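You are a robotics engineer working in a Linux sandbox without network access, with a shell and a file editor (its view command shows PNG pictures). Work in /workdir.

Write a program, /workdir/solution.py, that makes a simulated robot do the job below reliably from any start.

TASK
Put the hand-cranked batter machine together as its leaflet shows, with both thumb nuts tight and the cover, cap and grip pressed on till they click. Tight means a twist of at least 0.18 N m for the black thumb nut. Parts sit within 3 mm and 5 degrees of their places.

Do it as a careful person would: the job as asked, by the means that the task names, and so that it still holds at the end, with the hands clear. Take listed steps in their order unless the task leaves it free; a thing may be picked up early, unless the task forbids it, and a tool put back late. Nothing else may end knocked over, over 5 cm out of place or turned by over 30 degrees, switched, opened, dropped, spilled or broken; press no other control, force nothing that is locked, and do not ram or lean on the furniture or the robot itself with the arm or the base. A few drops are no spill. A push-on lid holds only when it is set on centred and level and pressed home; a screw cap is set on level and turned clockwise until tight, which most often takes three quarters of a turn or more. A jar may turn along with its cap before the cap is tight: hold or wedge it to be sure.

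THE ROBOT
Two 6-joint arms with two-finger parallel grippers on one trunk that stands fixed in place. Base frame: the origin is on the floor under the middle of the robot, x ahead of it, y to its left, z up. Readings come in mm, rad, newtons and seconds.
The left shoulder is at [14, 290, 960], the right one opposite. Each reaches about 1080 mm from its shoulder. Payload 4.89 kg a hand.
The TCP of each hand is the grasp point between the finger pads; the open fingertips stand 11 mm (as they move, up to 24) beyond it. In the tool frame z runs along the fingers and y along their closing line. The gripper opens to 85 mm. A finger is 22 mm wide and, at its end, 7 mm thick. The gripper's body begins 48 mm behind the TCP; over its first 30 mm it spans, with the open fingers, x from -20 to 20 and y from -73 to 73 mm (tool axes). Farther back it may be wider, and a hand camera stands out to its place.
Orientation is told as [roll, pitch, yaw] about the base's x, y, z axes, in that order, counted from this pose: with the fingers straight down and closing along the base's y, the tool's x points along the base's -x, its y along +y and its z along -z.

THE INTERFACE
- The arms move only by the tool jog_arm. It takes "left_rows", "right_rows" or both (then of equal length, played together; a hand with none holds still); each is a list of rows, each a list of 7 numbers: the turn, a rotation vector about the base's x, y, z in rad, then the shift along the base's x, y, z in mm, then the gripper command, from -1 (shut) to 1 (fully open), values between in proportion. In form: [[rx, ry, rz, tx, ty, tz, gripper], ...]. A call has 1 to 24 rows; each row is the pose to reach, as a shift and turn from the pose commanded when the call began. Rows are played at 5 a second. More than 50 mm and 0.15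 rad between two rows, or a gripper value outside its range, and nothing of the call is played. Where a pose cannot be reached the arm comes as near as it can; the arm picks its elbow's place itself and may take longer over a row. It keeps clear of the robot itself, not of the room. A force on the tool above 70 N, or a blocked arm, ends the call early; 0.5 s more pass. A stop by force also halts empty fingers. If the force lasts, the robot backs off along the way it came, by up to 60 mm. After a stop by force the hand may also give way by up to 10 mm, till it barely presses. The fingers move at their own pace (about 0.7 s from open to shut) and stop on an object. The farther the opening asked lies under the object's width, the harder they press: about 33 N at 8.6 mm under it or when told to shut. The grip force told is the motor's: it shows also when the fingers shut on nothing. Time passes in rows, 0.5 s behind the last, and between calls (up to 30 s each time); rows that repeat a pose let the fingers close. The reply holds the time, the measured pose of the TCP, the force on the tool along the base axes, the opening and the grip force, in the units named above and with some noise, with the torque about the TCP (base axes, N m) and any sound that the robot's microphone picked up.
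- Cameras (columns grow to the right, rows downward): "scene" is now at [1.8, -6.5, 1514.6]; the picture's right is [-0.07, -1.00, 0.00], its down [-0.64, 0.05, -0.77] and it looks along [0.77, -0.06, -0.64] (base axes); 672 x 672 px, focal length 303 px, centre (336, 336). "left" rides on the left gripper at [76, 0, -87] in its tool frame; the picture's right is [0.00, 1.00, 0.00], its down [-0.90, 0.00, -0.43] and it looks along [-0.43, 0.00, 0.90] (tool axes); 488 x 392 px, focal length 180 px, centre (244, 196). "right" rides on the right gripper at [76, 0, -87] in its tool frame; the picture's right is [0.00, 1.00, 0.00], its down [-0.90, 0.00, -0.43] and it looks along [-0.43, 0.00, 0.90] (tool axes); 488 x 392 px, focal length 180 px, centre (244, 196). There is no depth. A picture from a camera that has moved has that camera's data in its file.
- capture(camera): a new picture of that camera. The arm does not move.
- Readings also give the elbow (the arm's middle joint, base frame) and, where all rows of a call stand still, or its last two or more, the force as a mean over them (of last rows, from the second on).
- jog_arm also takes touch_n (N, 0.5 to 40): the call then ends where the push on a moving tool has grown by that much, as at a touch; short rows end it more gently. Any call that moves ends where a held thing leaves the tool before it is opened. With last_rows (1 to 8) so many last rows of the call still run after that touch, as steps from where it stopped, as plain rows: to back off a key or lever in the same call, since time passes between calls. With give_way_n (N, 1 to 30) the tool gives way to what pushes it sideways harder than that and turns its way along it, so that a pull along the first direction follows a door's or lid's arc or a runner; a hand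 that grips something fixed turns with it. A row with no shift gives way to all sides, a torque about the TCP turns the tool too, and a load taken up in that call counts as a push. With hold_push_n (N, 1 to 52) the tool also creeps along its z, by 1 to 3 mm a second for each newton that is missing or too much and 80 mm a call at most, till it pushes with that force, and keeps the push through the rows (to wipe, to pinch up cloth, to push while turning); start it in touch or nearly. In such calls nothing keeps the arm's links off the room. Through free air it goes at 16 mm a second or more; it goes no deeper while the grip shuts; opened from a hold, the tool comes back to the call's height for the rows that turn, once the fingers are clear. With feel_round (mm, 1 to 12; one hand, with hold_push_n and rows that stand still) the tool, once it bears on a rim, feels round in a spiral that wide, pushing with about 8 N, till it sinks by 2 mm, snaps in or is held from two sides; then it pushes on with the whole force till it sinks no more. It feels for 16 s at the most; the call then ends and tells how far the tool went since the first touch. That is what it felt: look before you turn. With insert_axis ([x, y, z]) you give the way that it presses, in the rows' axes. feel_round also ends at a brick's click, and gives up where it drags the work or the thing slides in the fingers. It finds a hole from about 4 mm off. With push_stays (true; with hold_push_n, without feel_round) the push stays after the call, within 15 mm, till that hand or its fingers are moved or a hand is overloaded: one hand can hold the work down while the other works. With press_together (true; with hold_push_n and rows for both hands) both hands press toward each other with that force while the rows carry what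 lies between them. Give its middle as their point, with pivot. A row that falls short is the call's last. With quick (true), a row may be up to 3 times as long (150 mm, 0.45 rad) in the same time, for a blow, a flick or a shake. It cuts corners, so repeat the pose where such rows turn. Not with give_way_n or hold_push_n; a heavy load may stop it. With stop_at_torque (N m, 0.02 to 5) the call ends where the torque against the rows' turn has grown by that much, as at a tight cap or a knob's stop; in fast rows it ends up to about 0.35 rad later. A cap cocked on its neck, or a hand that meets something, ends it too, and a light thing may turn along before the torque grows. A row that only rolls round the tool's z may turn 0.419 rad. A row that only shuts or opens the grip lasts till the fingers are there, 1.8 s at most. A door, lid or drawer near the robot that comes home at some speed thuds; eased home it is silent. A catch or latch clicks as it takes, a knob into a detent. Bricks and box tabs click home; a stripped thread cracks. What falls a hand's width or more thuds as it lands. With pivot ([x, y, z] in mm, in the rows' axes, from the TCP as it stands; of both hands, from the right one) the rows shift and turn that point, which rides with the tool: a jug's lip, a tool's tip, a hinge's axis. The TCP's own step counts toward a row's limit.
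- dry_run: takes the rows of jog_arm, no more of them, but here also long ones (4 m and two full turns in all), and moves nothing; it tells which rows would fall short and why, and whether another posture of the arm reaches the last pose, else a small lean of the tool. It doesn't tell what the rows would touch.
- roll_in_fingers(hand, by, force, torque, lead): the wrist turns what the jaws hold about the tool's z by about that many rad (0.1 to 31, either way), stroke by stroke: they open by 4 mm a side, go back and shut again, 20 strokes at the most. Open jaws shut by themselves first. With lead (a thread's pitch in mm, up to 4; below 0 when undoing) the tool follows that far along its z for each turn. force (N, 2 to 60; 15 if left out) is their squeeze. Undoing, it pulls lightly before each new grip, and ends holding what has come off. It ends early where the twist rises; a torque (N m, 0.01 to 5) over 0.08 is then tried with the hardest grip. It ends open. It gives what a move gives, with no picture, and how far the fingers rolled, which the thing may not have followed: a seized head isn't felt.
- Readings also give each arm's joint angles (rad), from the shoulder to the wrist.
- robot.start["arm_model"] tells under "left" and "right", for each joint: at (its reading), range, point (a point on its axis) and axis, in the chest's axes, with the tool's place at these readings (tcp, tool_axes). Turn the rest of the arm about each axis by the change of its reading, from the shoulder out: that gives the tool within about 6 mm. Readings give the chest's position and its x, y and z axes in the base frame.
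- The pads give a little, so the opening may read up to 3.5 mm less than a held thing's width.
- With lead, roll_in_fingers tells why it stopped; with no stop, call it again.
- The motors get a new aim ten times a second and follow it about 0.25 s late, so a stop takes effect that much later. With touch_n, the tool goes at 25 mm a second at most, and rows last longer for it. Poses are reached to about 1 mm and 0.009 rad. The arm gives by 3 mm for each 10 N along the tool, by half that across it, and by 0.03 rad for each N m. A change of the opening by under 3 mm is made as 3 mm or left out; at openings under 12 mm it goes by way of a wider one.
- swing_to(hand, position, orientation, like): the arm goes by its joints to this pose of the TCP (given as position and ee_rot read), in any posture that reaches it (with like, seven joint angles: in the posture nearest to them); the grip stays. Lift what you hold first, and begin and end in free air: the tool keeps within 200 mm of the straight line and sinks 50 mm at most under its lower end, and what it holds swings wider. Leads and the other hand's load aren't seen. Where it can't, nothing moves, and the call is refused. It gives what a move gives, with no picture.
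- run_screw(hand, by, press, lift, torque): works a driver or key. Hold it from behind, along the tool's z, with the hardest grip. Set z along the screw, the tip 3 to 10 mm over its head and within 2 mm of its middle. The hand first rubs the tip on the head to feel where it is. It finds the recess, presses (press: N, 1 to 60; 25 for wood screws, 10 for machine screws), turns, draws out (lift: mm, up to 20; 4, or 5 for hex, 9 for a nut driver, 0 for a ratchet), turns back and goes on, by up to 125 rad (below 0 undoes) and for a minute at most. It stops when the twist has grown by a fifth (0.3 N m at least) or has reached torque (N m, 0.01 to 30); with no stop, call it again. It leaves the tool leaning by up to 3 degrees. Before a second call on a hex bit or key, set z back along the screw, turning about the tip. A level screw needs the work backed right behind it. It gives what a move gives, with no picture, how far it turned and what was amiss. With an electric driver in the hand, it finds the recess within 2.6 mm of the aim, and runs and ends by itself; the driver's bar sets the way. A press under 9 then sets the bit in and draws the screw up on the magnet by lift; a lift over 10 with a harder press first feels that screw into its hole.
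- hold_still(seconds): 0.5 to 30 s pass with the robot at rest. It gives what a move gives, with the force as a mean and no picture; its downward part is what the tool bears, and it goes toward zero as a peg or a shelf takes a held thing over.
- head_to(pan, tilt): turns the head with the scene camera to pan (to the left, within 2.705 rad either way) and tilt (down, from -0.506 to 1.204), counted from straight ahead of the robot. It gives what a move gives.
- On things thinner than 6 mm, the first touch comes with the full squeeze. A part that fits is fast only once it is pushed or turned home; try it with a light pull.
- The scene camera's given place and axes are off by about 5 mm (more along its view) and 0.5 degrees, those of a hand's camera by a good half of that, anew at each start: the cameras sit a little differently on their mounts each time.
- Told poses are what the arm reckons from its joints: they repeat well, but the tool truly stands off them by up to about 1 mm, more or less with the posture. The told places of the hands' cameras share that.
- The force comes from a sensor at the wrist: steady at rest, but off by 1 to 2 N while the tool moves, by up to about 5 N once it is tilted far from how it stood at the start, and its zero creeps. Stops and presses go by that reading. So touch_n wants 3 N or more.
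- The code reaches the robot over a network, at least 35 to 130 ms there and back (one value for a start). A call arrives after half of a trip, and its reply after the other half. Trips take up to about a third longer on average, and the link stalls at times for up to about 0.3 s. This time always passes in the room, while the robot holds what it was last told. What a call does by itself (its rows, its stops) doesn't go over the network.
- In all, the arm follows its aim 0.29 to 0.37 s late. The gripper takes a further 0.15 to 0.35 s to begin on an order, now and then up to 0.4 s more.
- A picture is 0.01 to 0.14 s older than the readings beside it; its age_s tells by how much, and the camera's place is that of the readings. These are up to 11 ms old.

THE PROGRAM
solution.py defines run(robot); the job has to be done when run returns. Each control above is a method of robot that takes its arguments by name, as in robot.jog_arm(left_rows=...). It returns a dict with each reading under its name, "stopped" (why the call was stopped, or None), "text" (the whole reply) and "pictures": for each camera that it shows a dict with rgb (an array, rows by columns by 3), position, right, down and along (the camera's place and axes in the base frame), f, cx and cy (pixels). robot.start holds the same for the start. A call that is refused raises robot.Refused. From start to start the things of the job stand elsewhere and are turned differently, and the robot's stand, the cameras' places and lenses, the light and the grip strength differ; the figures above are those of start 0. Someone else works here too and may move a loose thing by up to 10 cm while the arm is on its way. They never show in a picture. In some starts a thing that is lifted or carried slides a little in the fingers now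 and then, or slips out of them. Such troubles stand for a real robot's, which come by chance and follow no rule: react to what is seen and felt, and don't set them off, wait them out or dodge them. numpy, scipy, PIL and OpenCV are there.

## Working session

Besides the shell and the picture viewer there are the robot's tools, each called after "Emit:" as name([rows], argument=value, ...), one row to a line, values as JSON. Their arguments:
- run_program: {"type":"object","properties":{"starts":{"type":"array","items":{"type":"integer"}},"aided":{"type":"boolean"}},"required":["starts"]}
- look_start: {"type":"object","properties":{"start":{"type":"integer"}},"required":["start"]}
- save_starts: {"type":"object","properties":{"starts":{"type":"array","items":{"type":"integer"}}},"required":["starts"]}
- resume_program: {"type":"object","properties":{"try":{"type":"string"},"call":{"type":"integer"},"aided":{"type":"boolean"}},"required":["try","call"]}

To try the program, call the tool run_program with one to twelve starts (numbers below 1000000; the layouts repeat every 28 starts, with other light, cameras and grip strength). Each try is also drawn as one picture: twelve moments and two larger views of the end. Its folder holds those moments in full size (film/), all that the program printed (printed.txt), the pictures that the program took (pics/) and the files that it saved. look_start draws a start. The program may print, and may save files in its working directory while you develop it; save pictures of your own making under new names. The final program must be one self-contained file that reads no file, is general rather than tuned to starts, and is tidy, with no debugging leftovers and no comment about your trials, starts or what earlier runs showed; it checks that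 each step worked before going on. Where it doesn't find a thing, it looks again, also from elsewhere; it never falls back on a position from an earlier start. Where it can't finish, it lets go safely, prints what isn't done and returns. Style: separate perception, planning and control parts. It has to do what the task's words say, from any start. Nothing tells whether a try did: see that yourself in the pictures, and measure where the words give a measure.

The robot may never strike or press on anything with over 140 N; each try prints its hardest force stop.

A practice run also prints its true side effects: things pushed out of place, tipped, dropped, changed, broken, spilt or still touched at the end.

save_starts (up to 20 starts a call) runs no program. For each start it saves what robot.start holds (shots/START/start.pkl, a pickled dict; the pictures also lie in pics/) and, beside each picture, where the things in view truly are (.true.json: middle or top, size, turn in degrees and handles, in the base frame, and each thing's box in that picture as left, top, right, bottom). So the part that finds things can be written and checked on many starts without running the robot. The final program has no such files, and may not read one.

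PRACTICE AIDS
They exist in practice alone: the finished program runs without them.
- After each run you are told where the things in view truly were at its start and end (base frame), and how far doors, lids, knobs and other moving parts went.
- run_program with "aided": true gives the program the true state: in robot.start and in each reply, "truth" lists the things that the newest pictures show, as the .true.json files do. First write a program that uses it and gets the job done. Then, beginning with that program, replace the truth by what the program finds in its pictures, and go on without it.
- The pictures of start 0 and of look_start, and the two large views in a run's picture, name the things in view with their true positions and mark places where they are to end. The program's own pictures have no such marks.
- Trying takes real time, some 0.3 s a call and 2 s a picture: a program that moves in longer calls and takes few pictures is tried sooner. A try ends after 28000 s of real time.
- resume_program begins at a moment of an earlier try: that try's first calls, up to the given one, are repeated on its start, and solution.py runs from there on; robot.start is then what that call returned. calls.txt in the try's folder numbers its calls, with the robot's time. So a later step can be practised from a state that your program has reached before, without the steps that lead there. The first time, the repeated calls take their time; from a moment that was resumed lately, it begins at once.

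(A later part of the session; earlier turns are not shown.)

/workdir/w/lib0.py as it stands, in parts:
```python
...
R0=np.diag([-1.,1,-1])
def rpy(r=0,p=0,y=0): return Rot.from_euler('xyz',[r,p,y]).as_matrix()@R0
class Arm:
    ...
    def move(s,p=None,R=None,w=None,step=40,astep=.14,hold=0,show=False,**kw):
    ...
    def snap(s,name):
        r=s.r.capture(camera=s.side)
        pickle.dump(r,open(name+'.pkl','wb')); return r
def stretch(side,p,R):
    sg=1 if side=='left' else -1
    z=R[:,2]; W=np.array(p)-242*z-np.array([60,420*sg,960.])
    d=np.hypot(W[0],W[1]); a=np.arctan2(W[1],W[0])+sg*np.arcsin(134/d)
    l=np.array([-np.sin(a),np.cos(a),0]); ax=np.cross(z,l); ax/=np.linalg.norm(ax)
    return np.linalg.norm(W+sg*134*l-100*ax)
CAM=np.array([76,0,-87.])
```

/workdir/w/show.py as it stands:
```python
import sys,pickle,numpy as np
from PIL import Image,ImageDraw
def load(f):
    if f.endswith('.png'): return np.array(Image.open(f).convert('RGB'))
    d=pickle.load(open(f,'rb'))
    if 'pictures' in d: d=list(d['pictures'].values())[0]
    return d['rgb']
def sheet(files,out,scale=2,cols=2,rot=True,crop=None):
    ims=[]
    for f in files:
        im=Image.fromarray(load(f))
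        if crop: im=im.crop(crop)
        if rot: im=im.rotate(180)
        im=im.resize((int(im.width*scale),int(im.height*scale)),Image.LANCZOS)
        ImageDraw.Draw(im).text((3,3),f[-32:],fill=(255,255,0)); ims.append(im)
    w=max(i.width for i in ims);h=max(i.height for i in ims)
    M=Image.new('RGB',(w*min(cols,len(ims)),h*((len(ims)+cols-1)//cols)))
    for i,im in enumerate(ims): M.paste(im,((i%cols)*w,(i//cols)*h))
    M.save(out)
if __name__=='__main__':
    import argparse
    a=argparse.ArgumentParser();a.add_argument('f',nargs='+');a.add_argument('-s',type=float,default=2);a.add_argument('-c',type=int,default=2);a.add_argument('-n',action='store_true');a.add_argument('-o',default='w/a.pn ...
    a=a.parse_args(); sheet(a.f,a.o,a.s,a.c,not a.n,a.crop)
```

```bash
cd /workdir; cat w/lib0.py > solution.py; cat >> solution.py <<'EOF'
def run(robot):
    L=Arm(robot,'left');Rr=Arm(robot,'right')
    n=np.array([.87,0,-.49]); up=np.array([.49,0,.87]); b=np.array([1020,0,740.])
    R=rpy(0,-1.05,0)
    for A,ys,home in ((L,(165,58),[600,350,1050]),(Rr,(-50,-157),[600,-350,1050])):
        A.move([850,ys[0],1080],R)
        for i,h in enumerate((225,140,50)):
            for j,y in enumerate(ys):
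                c=b+up*h-n*122; c[1]=y; c[0]-=y*0.048
                p=c-R@CAM
                while stretch(A.side,p,R)>810: p=p-n*3
                A.move(p,R,hold=1); A.snap(f'lf{i}{j+2*(A is Rr)}')
        A.move([850,ys[1],1080],R); A.move(home,R0)
    def views(A,name,x,y,z,lst):
        for k,(yaw,off) in enumerate(lst):
            R=rpy(0,0,np.radians(yaw)); p=np.array([x,y,z])-R[:,0]*off
            A.move([*A.p[:2],max(930,A.p[2])]) if k==0 or yaw!=lst[k-1][0] else None
            A.move([*p[:2],A.p[2]],R); A.move(p,R,hold=1); A.snap(f'{name}{k}')
    V=[(0,76),(0,30),(0,0)]
    views(Rr,'lg',645,-322,805,V)
    views(Rr,'sg',679,-235,775,[(0,70),(0,30)])
    views(Rr,'sgb',853,-212,760,[(0,0),(0,-20)])
    views(Rr,'grip',658,-161,792,V)
    views(Rr,'cover',758,-367,785,[(0,40),(0,0),(0,-30),(90,76),(90,20)])
    views(Rr,'nut',670,-82,792,[(0,50),(0,0)])
    views(Rr,'beat',917,-322,885,[(0,30),(0,0),(0,-40),(90,76),(90,0),(-90,76),(-90,0)])
    views(Rr,'post',801,-131,905,[(0,76),(0,0)])
    views(Rr,'stand',790,-27,905,[(0,60),(0,0)])
    Rr.move([700,-300,950])
    R=rpy(0,-.9,np.radians(-22)); Rr.move([780,-310,950],R); Rr.move([835,-332,860],R,hold=1); Rr.snap('beatside0')
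    Rr.move([885,-340,895],R,hold=1); Rr.snap('beatside1')
    Rr.move([750,-330,950],R);Rr.move([550,-450,1050],R0)
    views(L,'crank',658,107,790,[(0,60),(0,30),(0,0)])
    views(L,'bowl',708,271,900,[(0,76),(0,-60)])
    views(L,'bridge',933,213,795,[(0,10),(0,-30),(90,76),(-90,76),(-90,10)])
    L.move([*L.p[:2],900]);L.move([550,450,1050],R0)
    pickle.dump(robot.capture(camera='scene'),open('scene.pkl','wb'))
EOF
```

```text
(no output)
```

Emit:
run_program(starts=[0], aided=true)

```text
start 0: the program ran to its end; ended at 199 s after 172 calls; force stops 0; side effects: none; picture: runs/004_start0/film.png
truly, at the start (base frame, mm): batter machine stand middle [790.0, -27.0, 813.0], turned -84.0 degrees; enamel batter bowl middle [708.0, 271.0, 786.0], turned -113.0 degrees; gear bridge middle [933.0, 213.0, 762.0], turned -92.0 degrees; paddle beater middle [917.0, -322.0, 809.0], turned -112.0 degrees; small gear middle [679.0, -235.0, 746.0], turned -64.0 degrees; paddle beater middle [887.0, -397.0, 809.0], turned -112.0 degrees; small gear middle [853.0, -212.0, 746.0], turned -83.0 degrees; large gear middle [645.0, -322.0, 764.0], turned -113.0 degrees; crank arm middle [658.0, 107.0, 755.0], turned -77.0 degrees; black thumb nut middle [649.0, 5.0, 748.0], turned -107.0 degrees; black thumb nut middle [670.0, -82.0, 748.0], turned -91.0 degrees; gear cover middle [758.0, -367.0, 754.0], turned -90.0 degrees; wooden crank grip middle [658.0, -161.0, 758.0], turned -108.0 degrees
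truly, at the end (base frame, mm): batter machine stand middle [796.0, -32.0, 813.0], turned -87.0 degrees; enamel batter bowl middle [708.0, 271.0, 786.0], turned -113.0 degrees; gear bridge middle [933.0, 213.0, 762.0], turned -92.0 degrees; paddle beater middle [917.0, -322.0, 809.0], turned -112.0 degrees; small gear middle [679.0, -235.0, 746.0], turned -64.0 degrees; paddle beater middle [887.0, -397.0, 809.0], turned -112.0 degrees; small gear middle [895.0, -254.0, 746.0], turned -87.0 degrees; large gear middle [645.0, -322.0, 764.0], turned -113.0 degrees; crank arm middle [658.0, 107.0, 755.0], turned -77.0 degrees; black thumb nut middle [649.0, 5.0, 748.0], turned -107.0 degrees; black thumb nut middle [670.0, -82.0, 748.0], turned -91.0 degrees; gear cover middle [758.0, -367.0, 754.0], turned -90.0 degrees; wooden crank grip middle [658.0, -161.0, 758.0], turned -108.0 degrees; samovar urn middle [786.0, -695.0, 796.0], turned -90.0 degrees; beater holder middle [902.0, -360.0, 792.0], turned -112.0 degrees
STOP stopped in row 4 (left hand): the arm was blocked (forearm on something outside); the commanded pose is now the measured one
STOP stopped in row 4 (right hand): the arm was blocked; the commanded pose is now the measured one
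STOP stopped in row 3 (right hand): the arm was blocked; the commanded pose is now the measured one
off [-7.4 -0.6 -0.3]
off [-1.3 54.1 -0.9]
```

```bash
cd /workdir; R=runs/004_start0; cat > w/t2.py <<'EOF'
import pickle,numpy as np,cv2
from PIL import Image
n=np.array([.87,0,-.49]); up=np.array([.49,0,.87]); b=np.array([1020,0,740.])
ims=[]
for i,h in enumerate((225,140,50)):
  for j,y in enumerate((165,58,-50,-157)):
    c=list(pickle.load(open(f'runs/004_start0/lf{i}{j}.pkl','rb'))['pictures'].values())[0]
    Y,H=np.meshgrid(np.linspace(y+62,y-62,800),np.linspace(h+54,h-54,700))
    P=b+up*H[...,None];P[...,1]=Y;P[...,0]-=Y*.048
    d=P-c['position'];z=d@c['along'];u=d@c['right']/z*c['f']+c['cx'];v=d@c['down']/z*c['f']+c['cy']
    ims.append(cv2.remap(c['rgb'],u.astype('f'),v.astype('f'),cv2.INTER_LANCZOS4))
for k in range(3):
    a=ims[4*k:4*k+4]
    Image.fromarray(np.vstack([np.hstack(a[:2]),np.hstack(a[2:])])).save(f'w/lf{k}.png')
EOF
python3 w/t2.py
```

```text
(no output)
```

View /workdir/w/lf0.png

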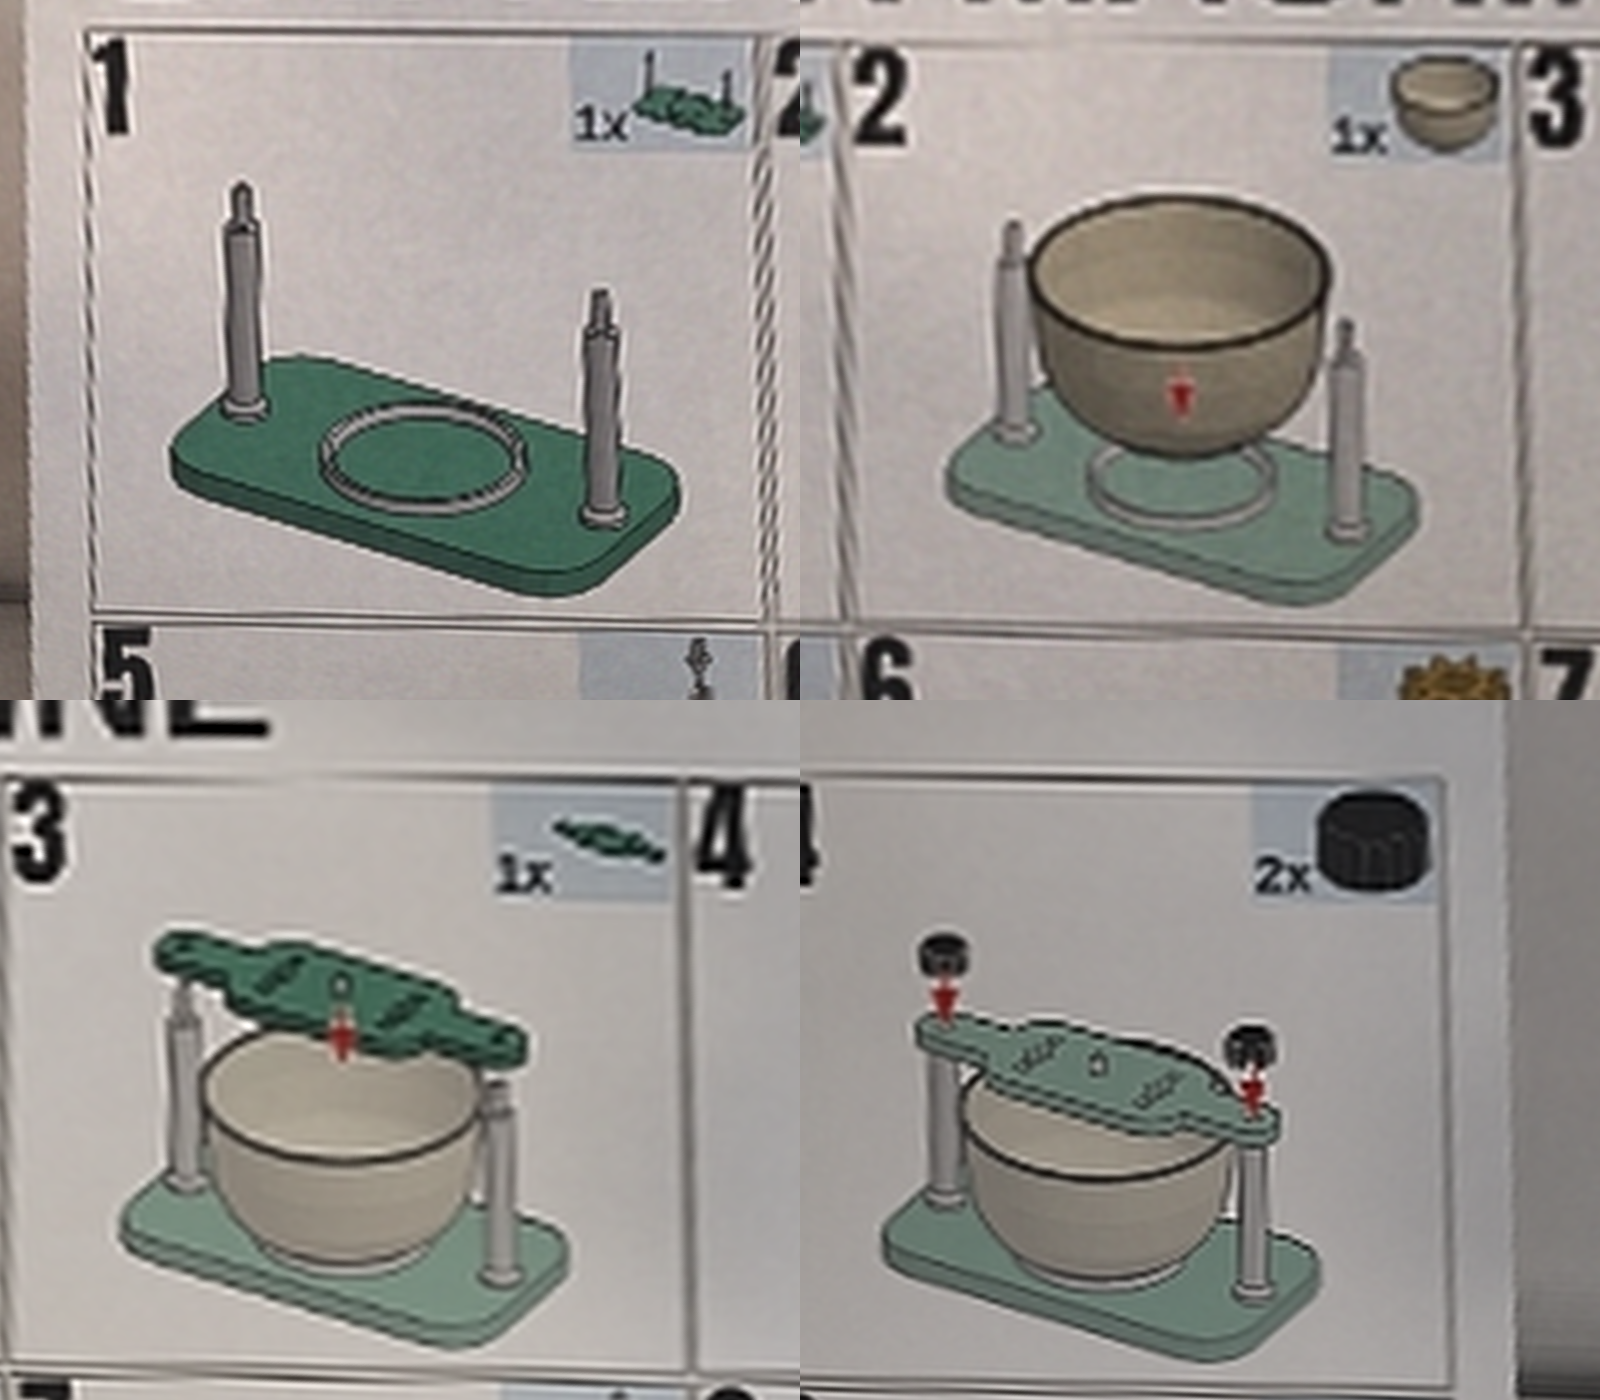

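View /workdir/w/lf1.png

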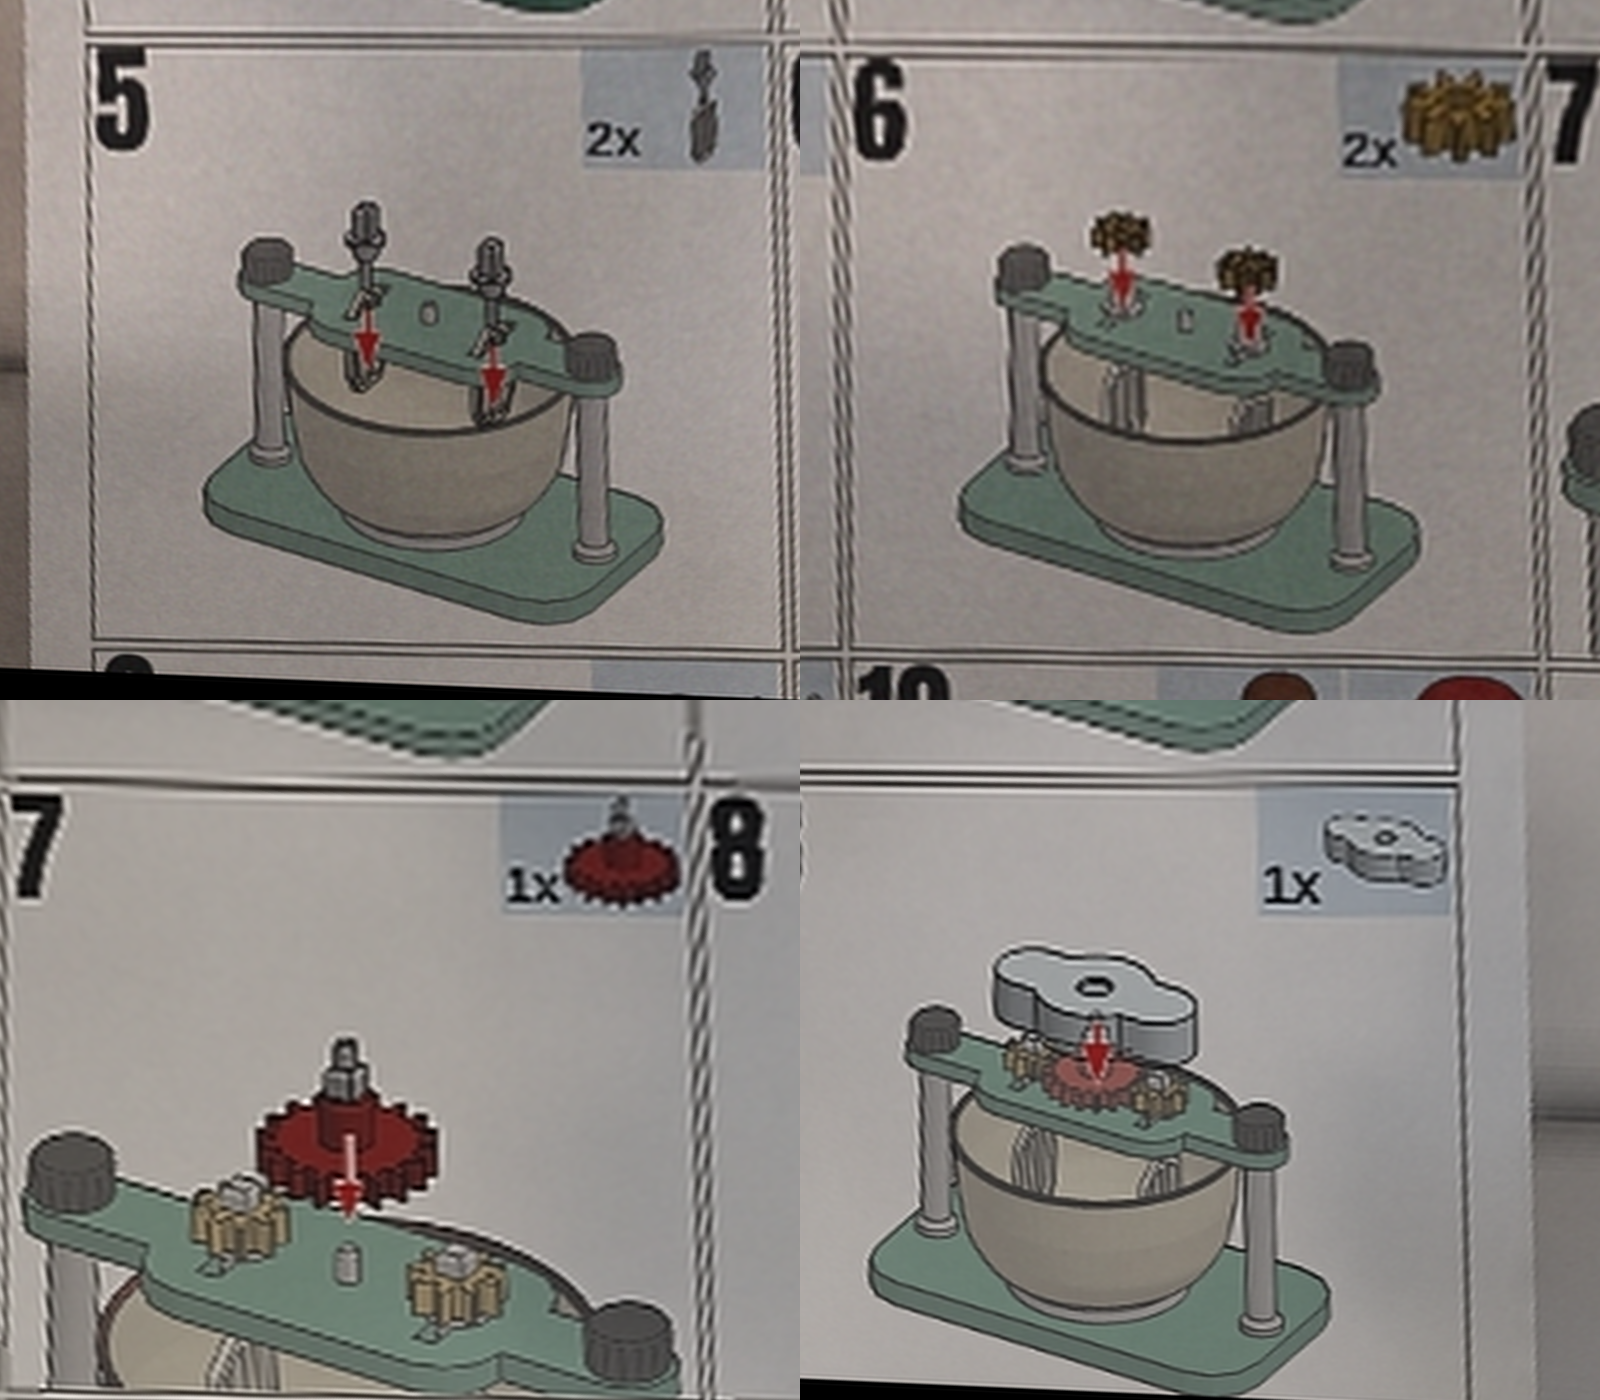

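View /workdir/w/lf2.png

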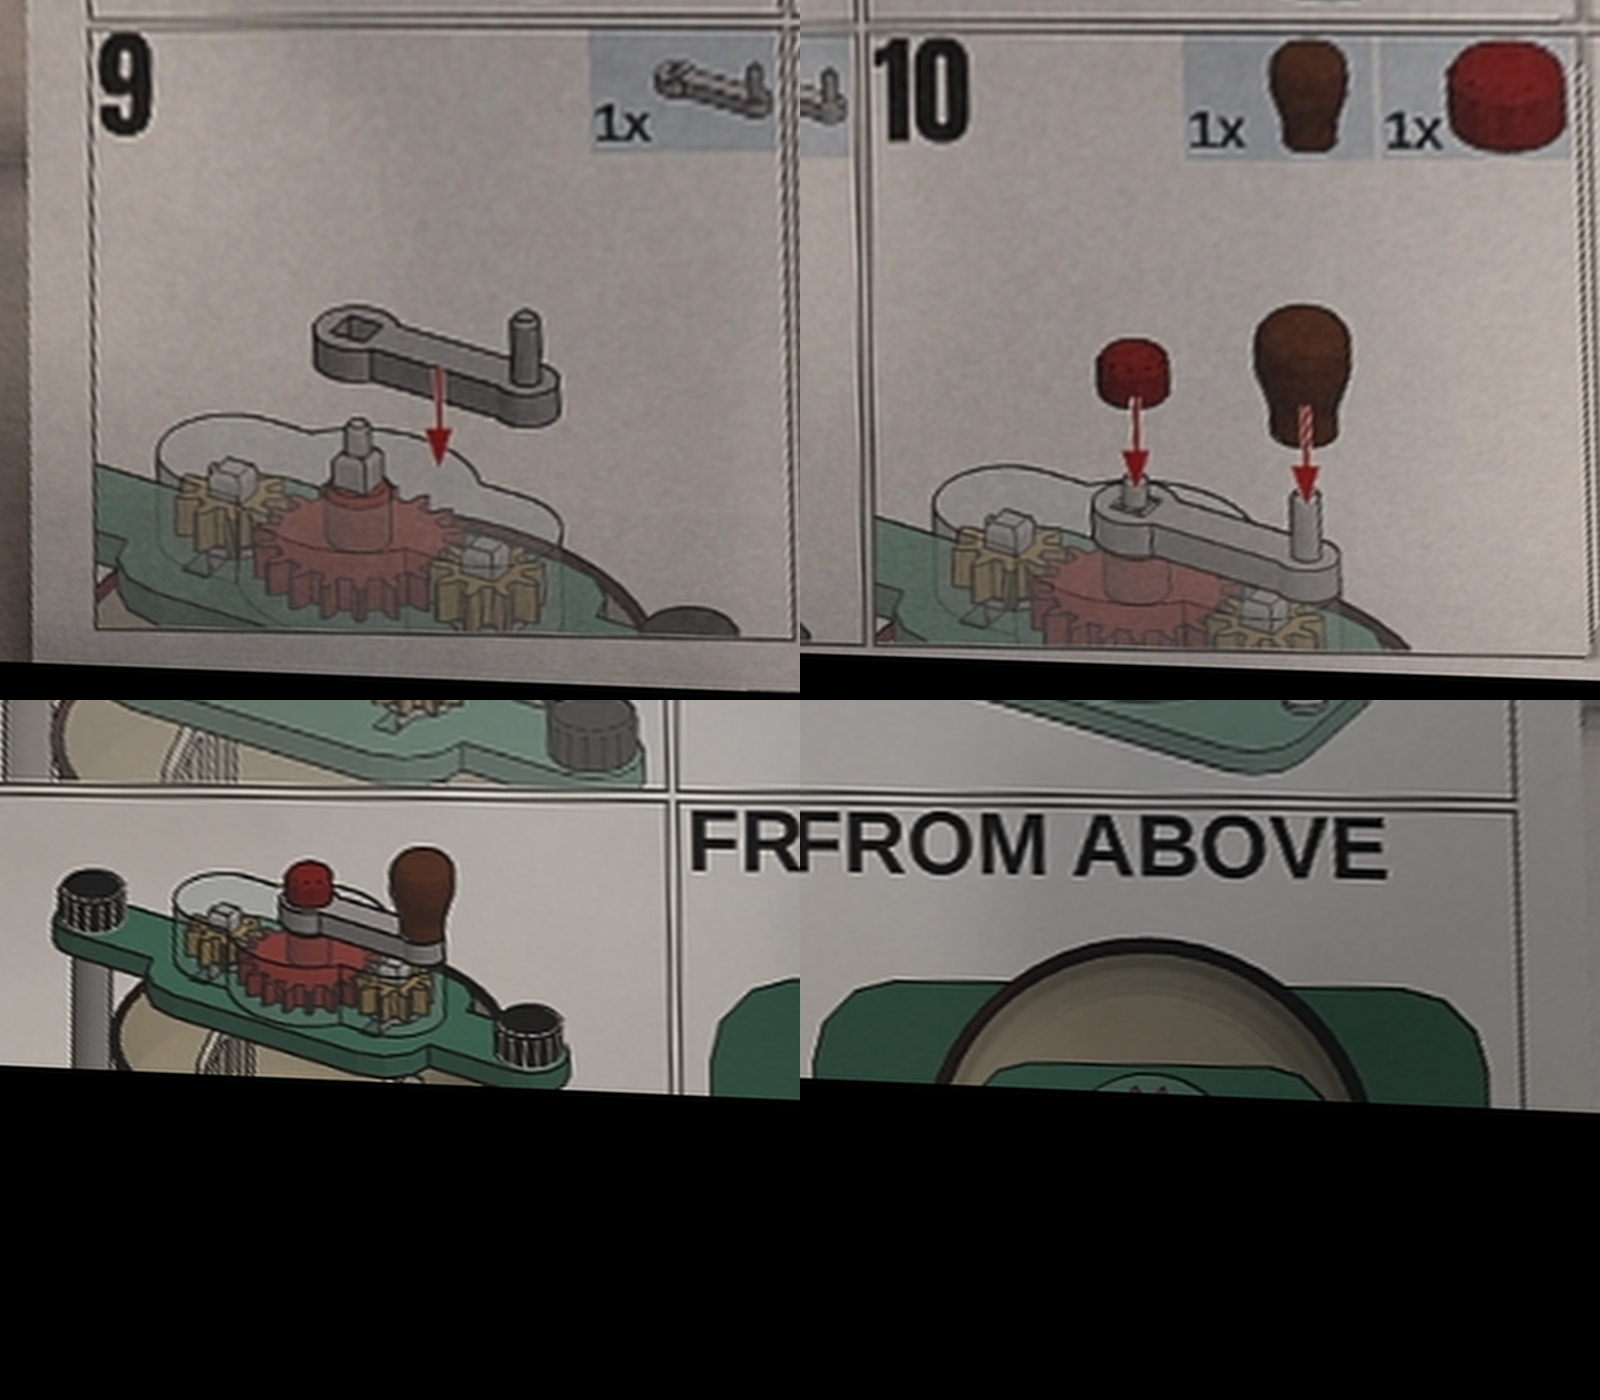

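```bash
cd /workdir; R=runs/004_start0; python3 w/show.py $R/{lg0,lg1,lg2,sg0,sg1,sgb0}.pkl -c 3 -s 1.35 -o w/a.png;  python3 w/show.py $R/{grip0,grip2,cover0,cover2,cover3,nut0,nut1,crank0,crank2}.pkl -c 3 -s 1.35 -o w/b.png; python3 w/show.py $R/{beat0,beat2,beat3,beat4,beat5,beatside0,beatside1,post0,post1}.pkl -c 3 -s 1.35 -o w/c.png; python3 w/show.py $R/{stand0,stand1,bowl0,bowl1,bridge0,bridge1,bridge2,bridge3,bridge4}.pkl -c 3 -s 1.35 -o w/d.png
```

```text
(no output)
```

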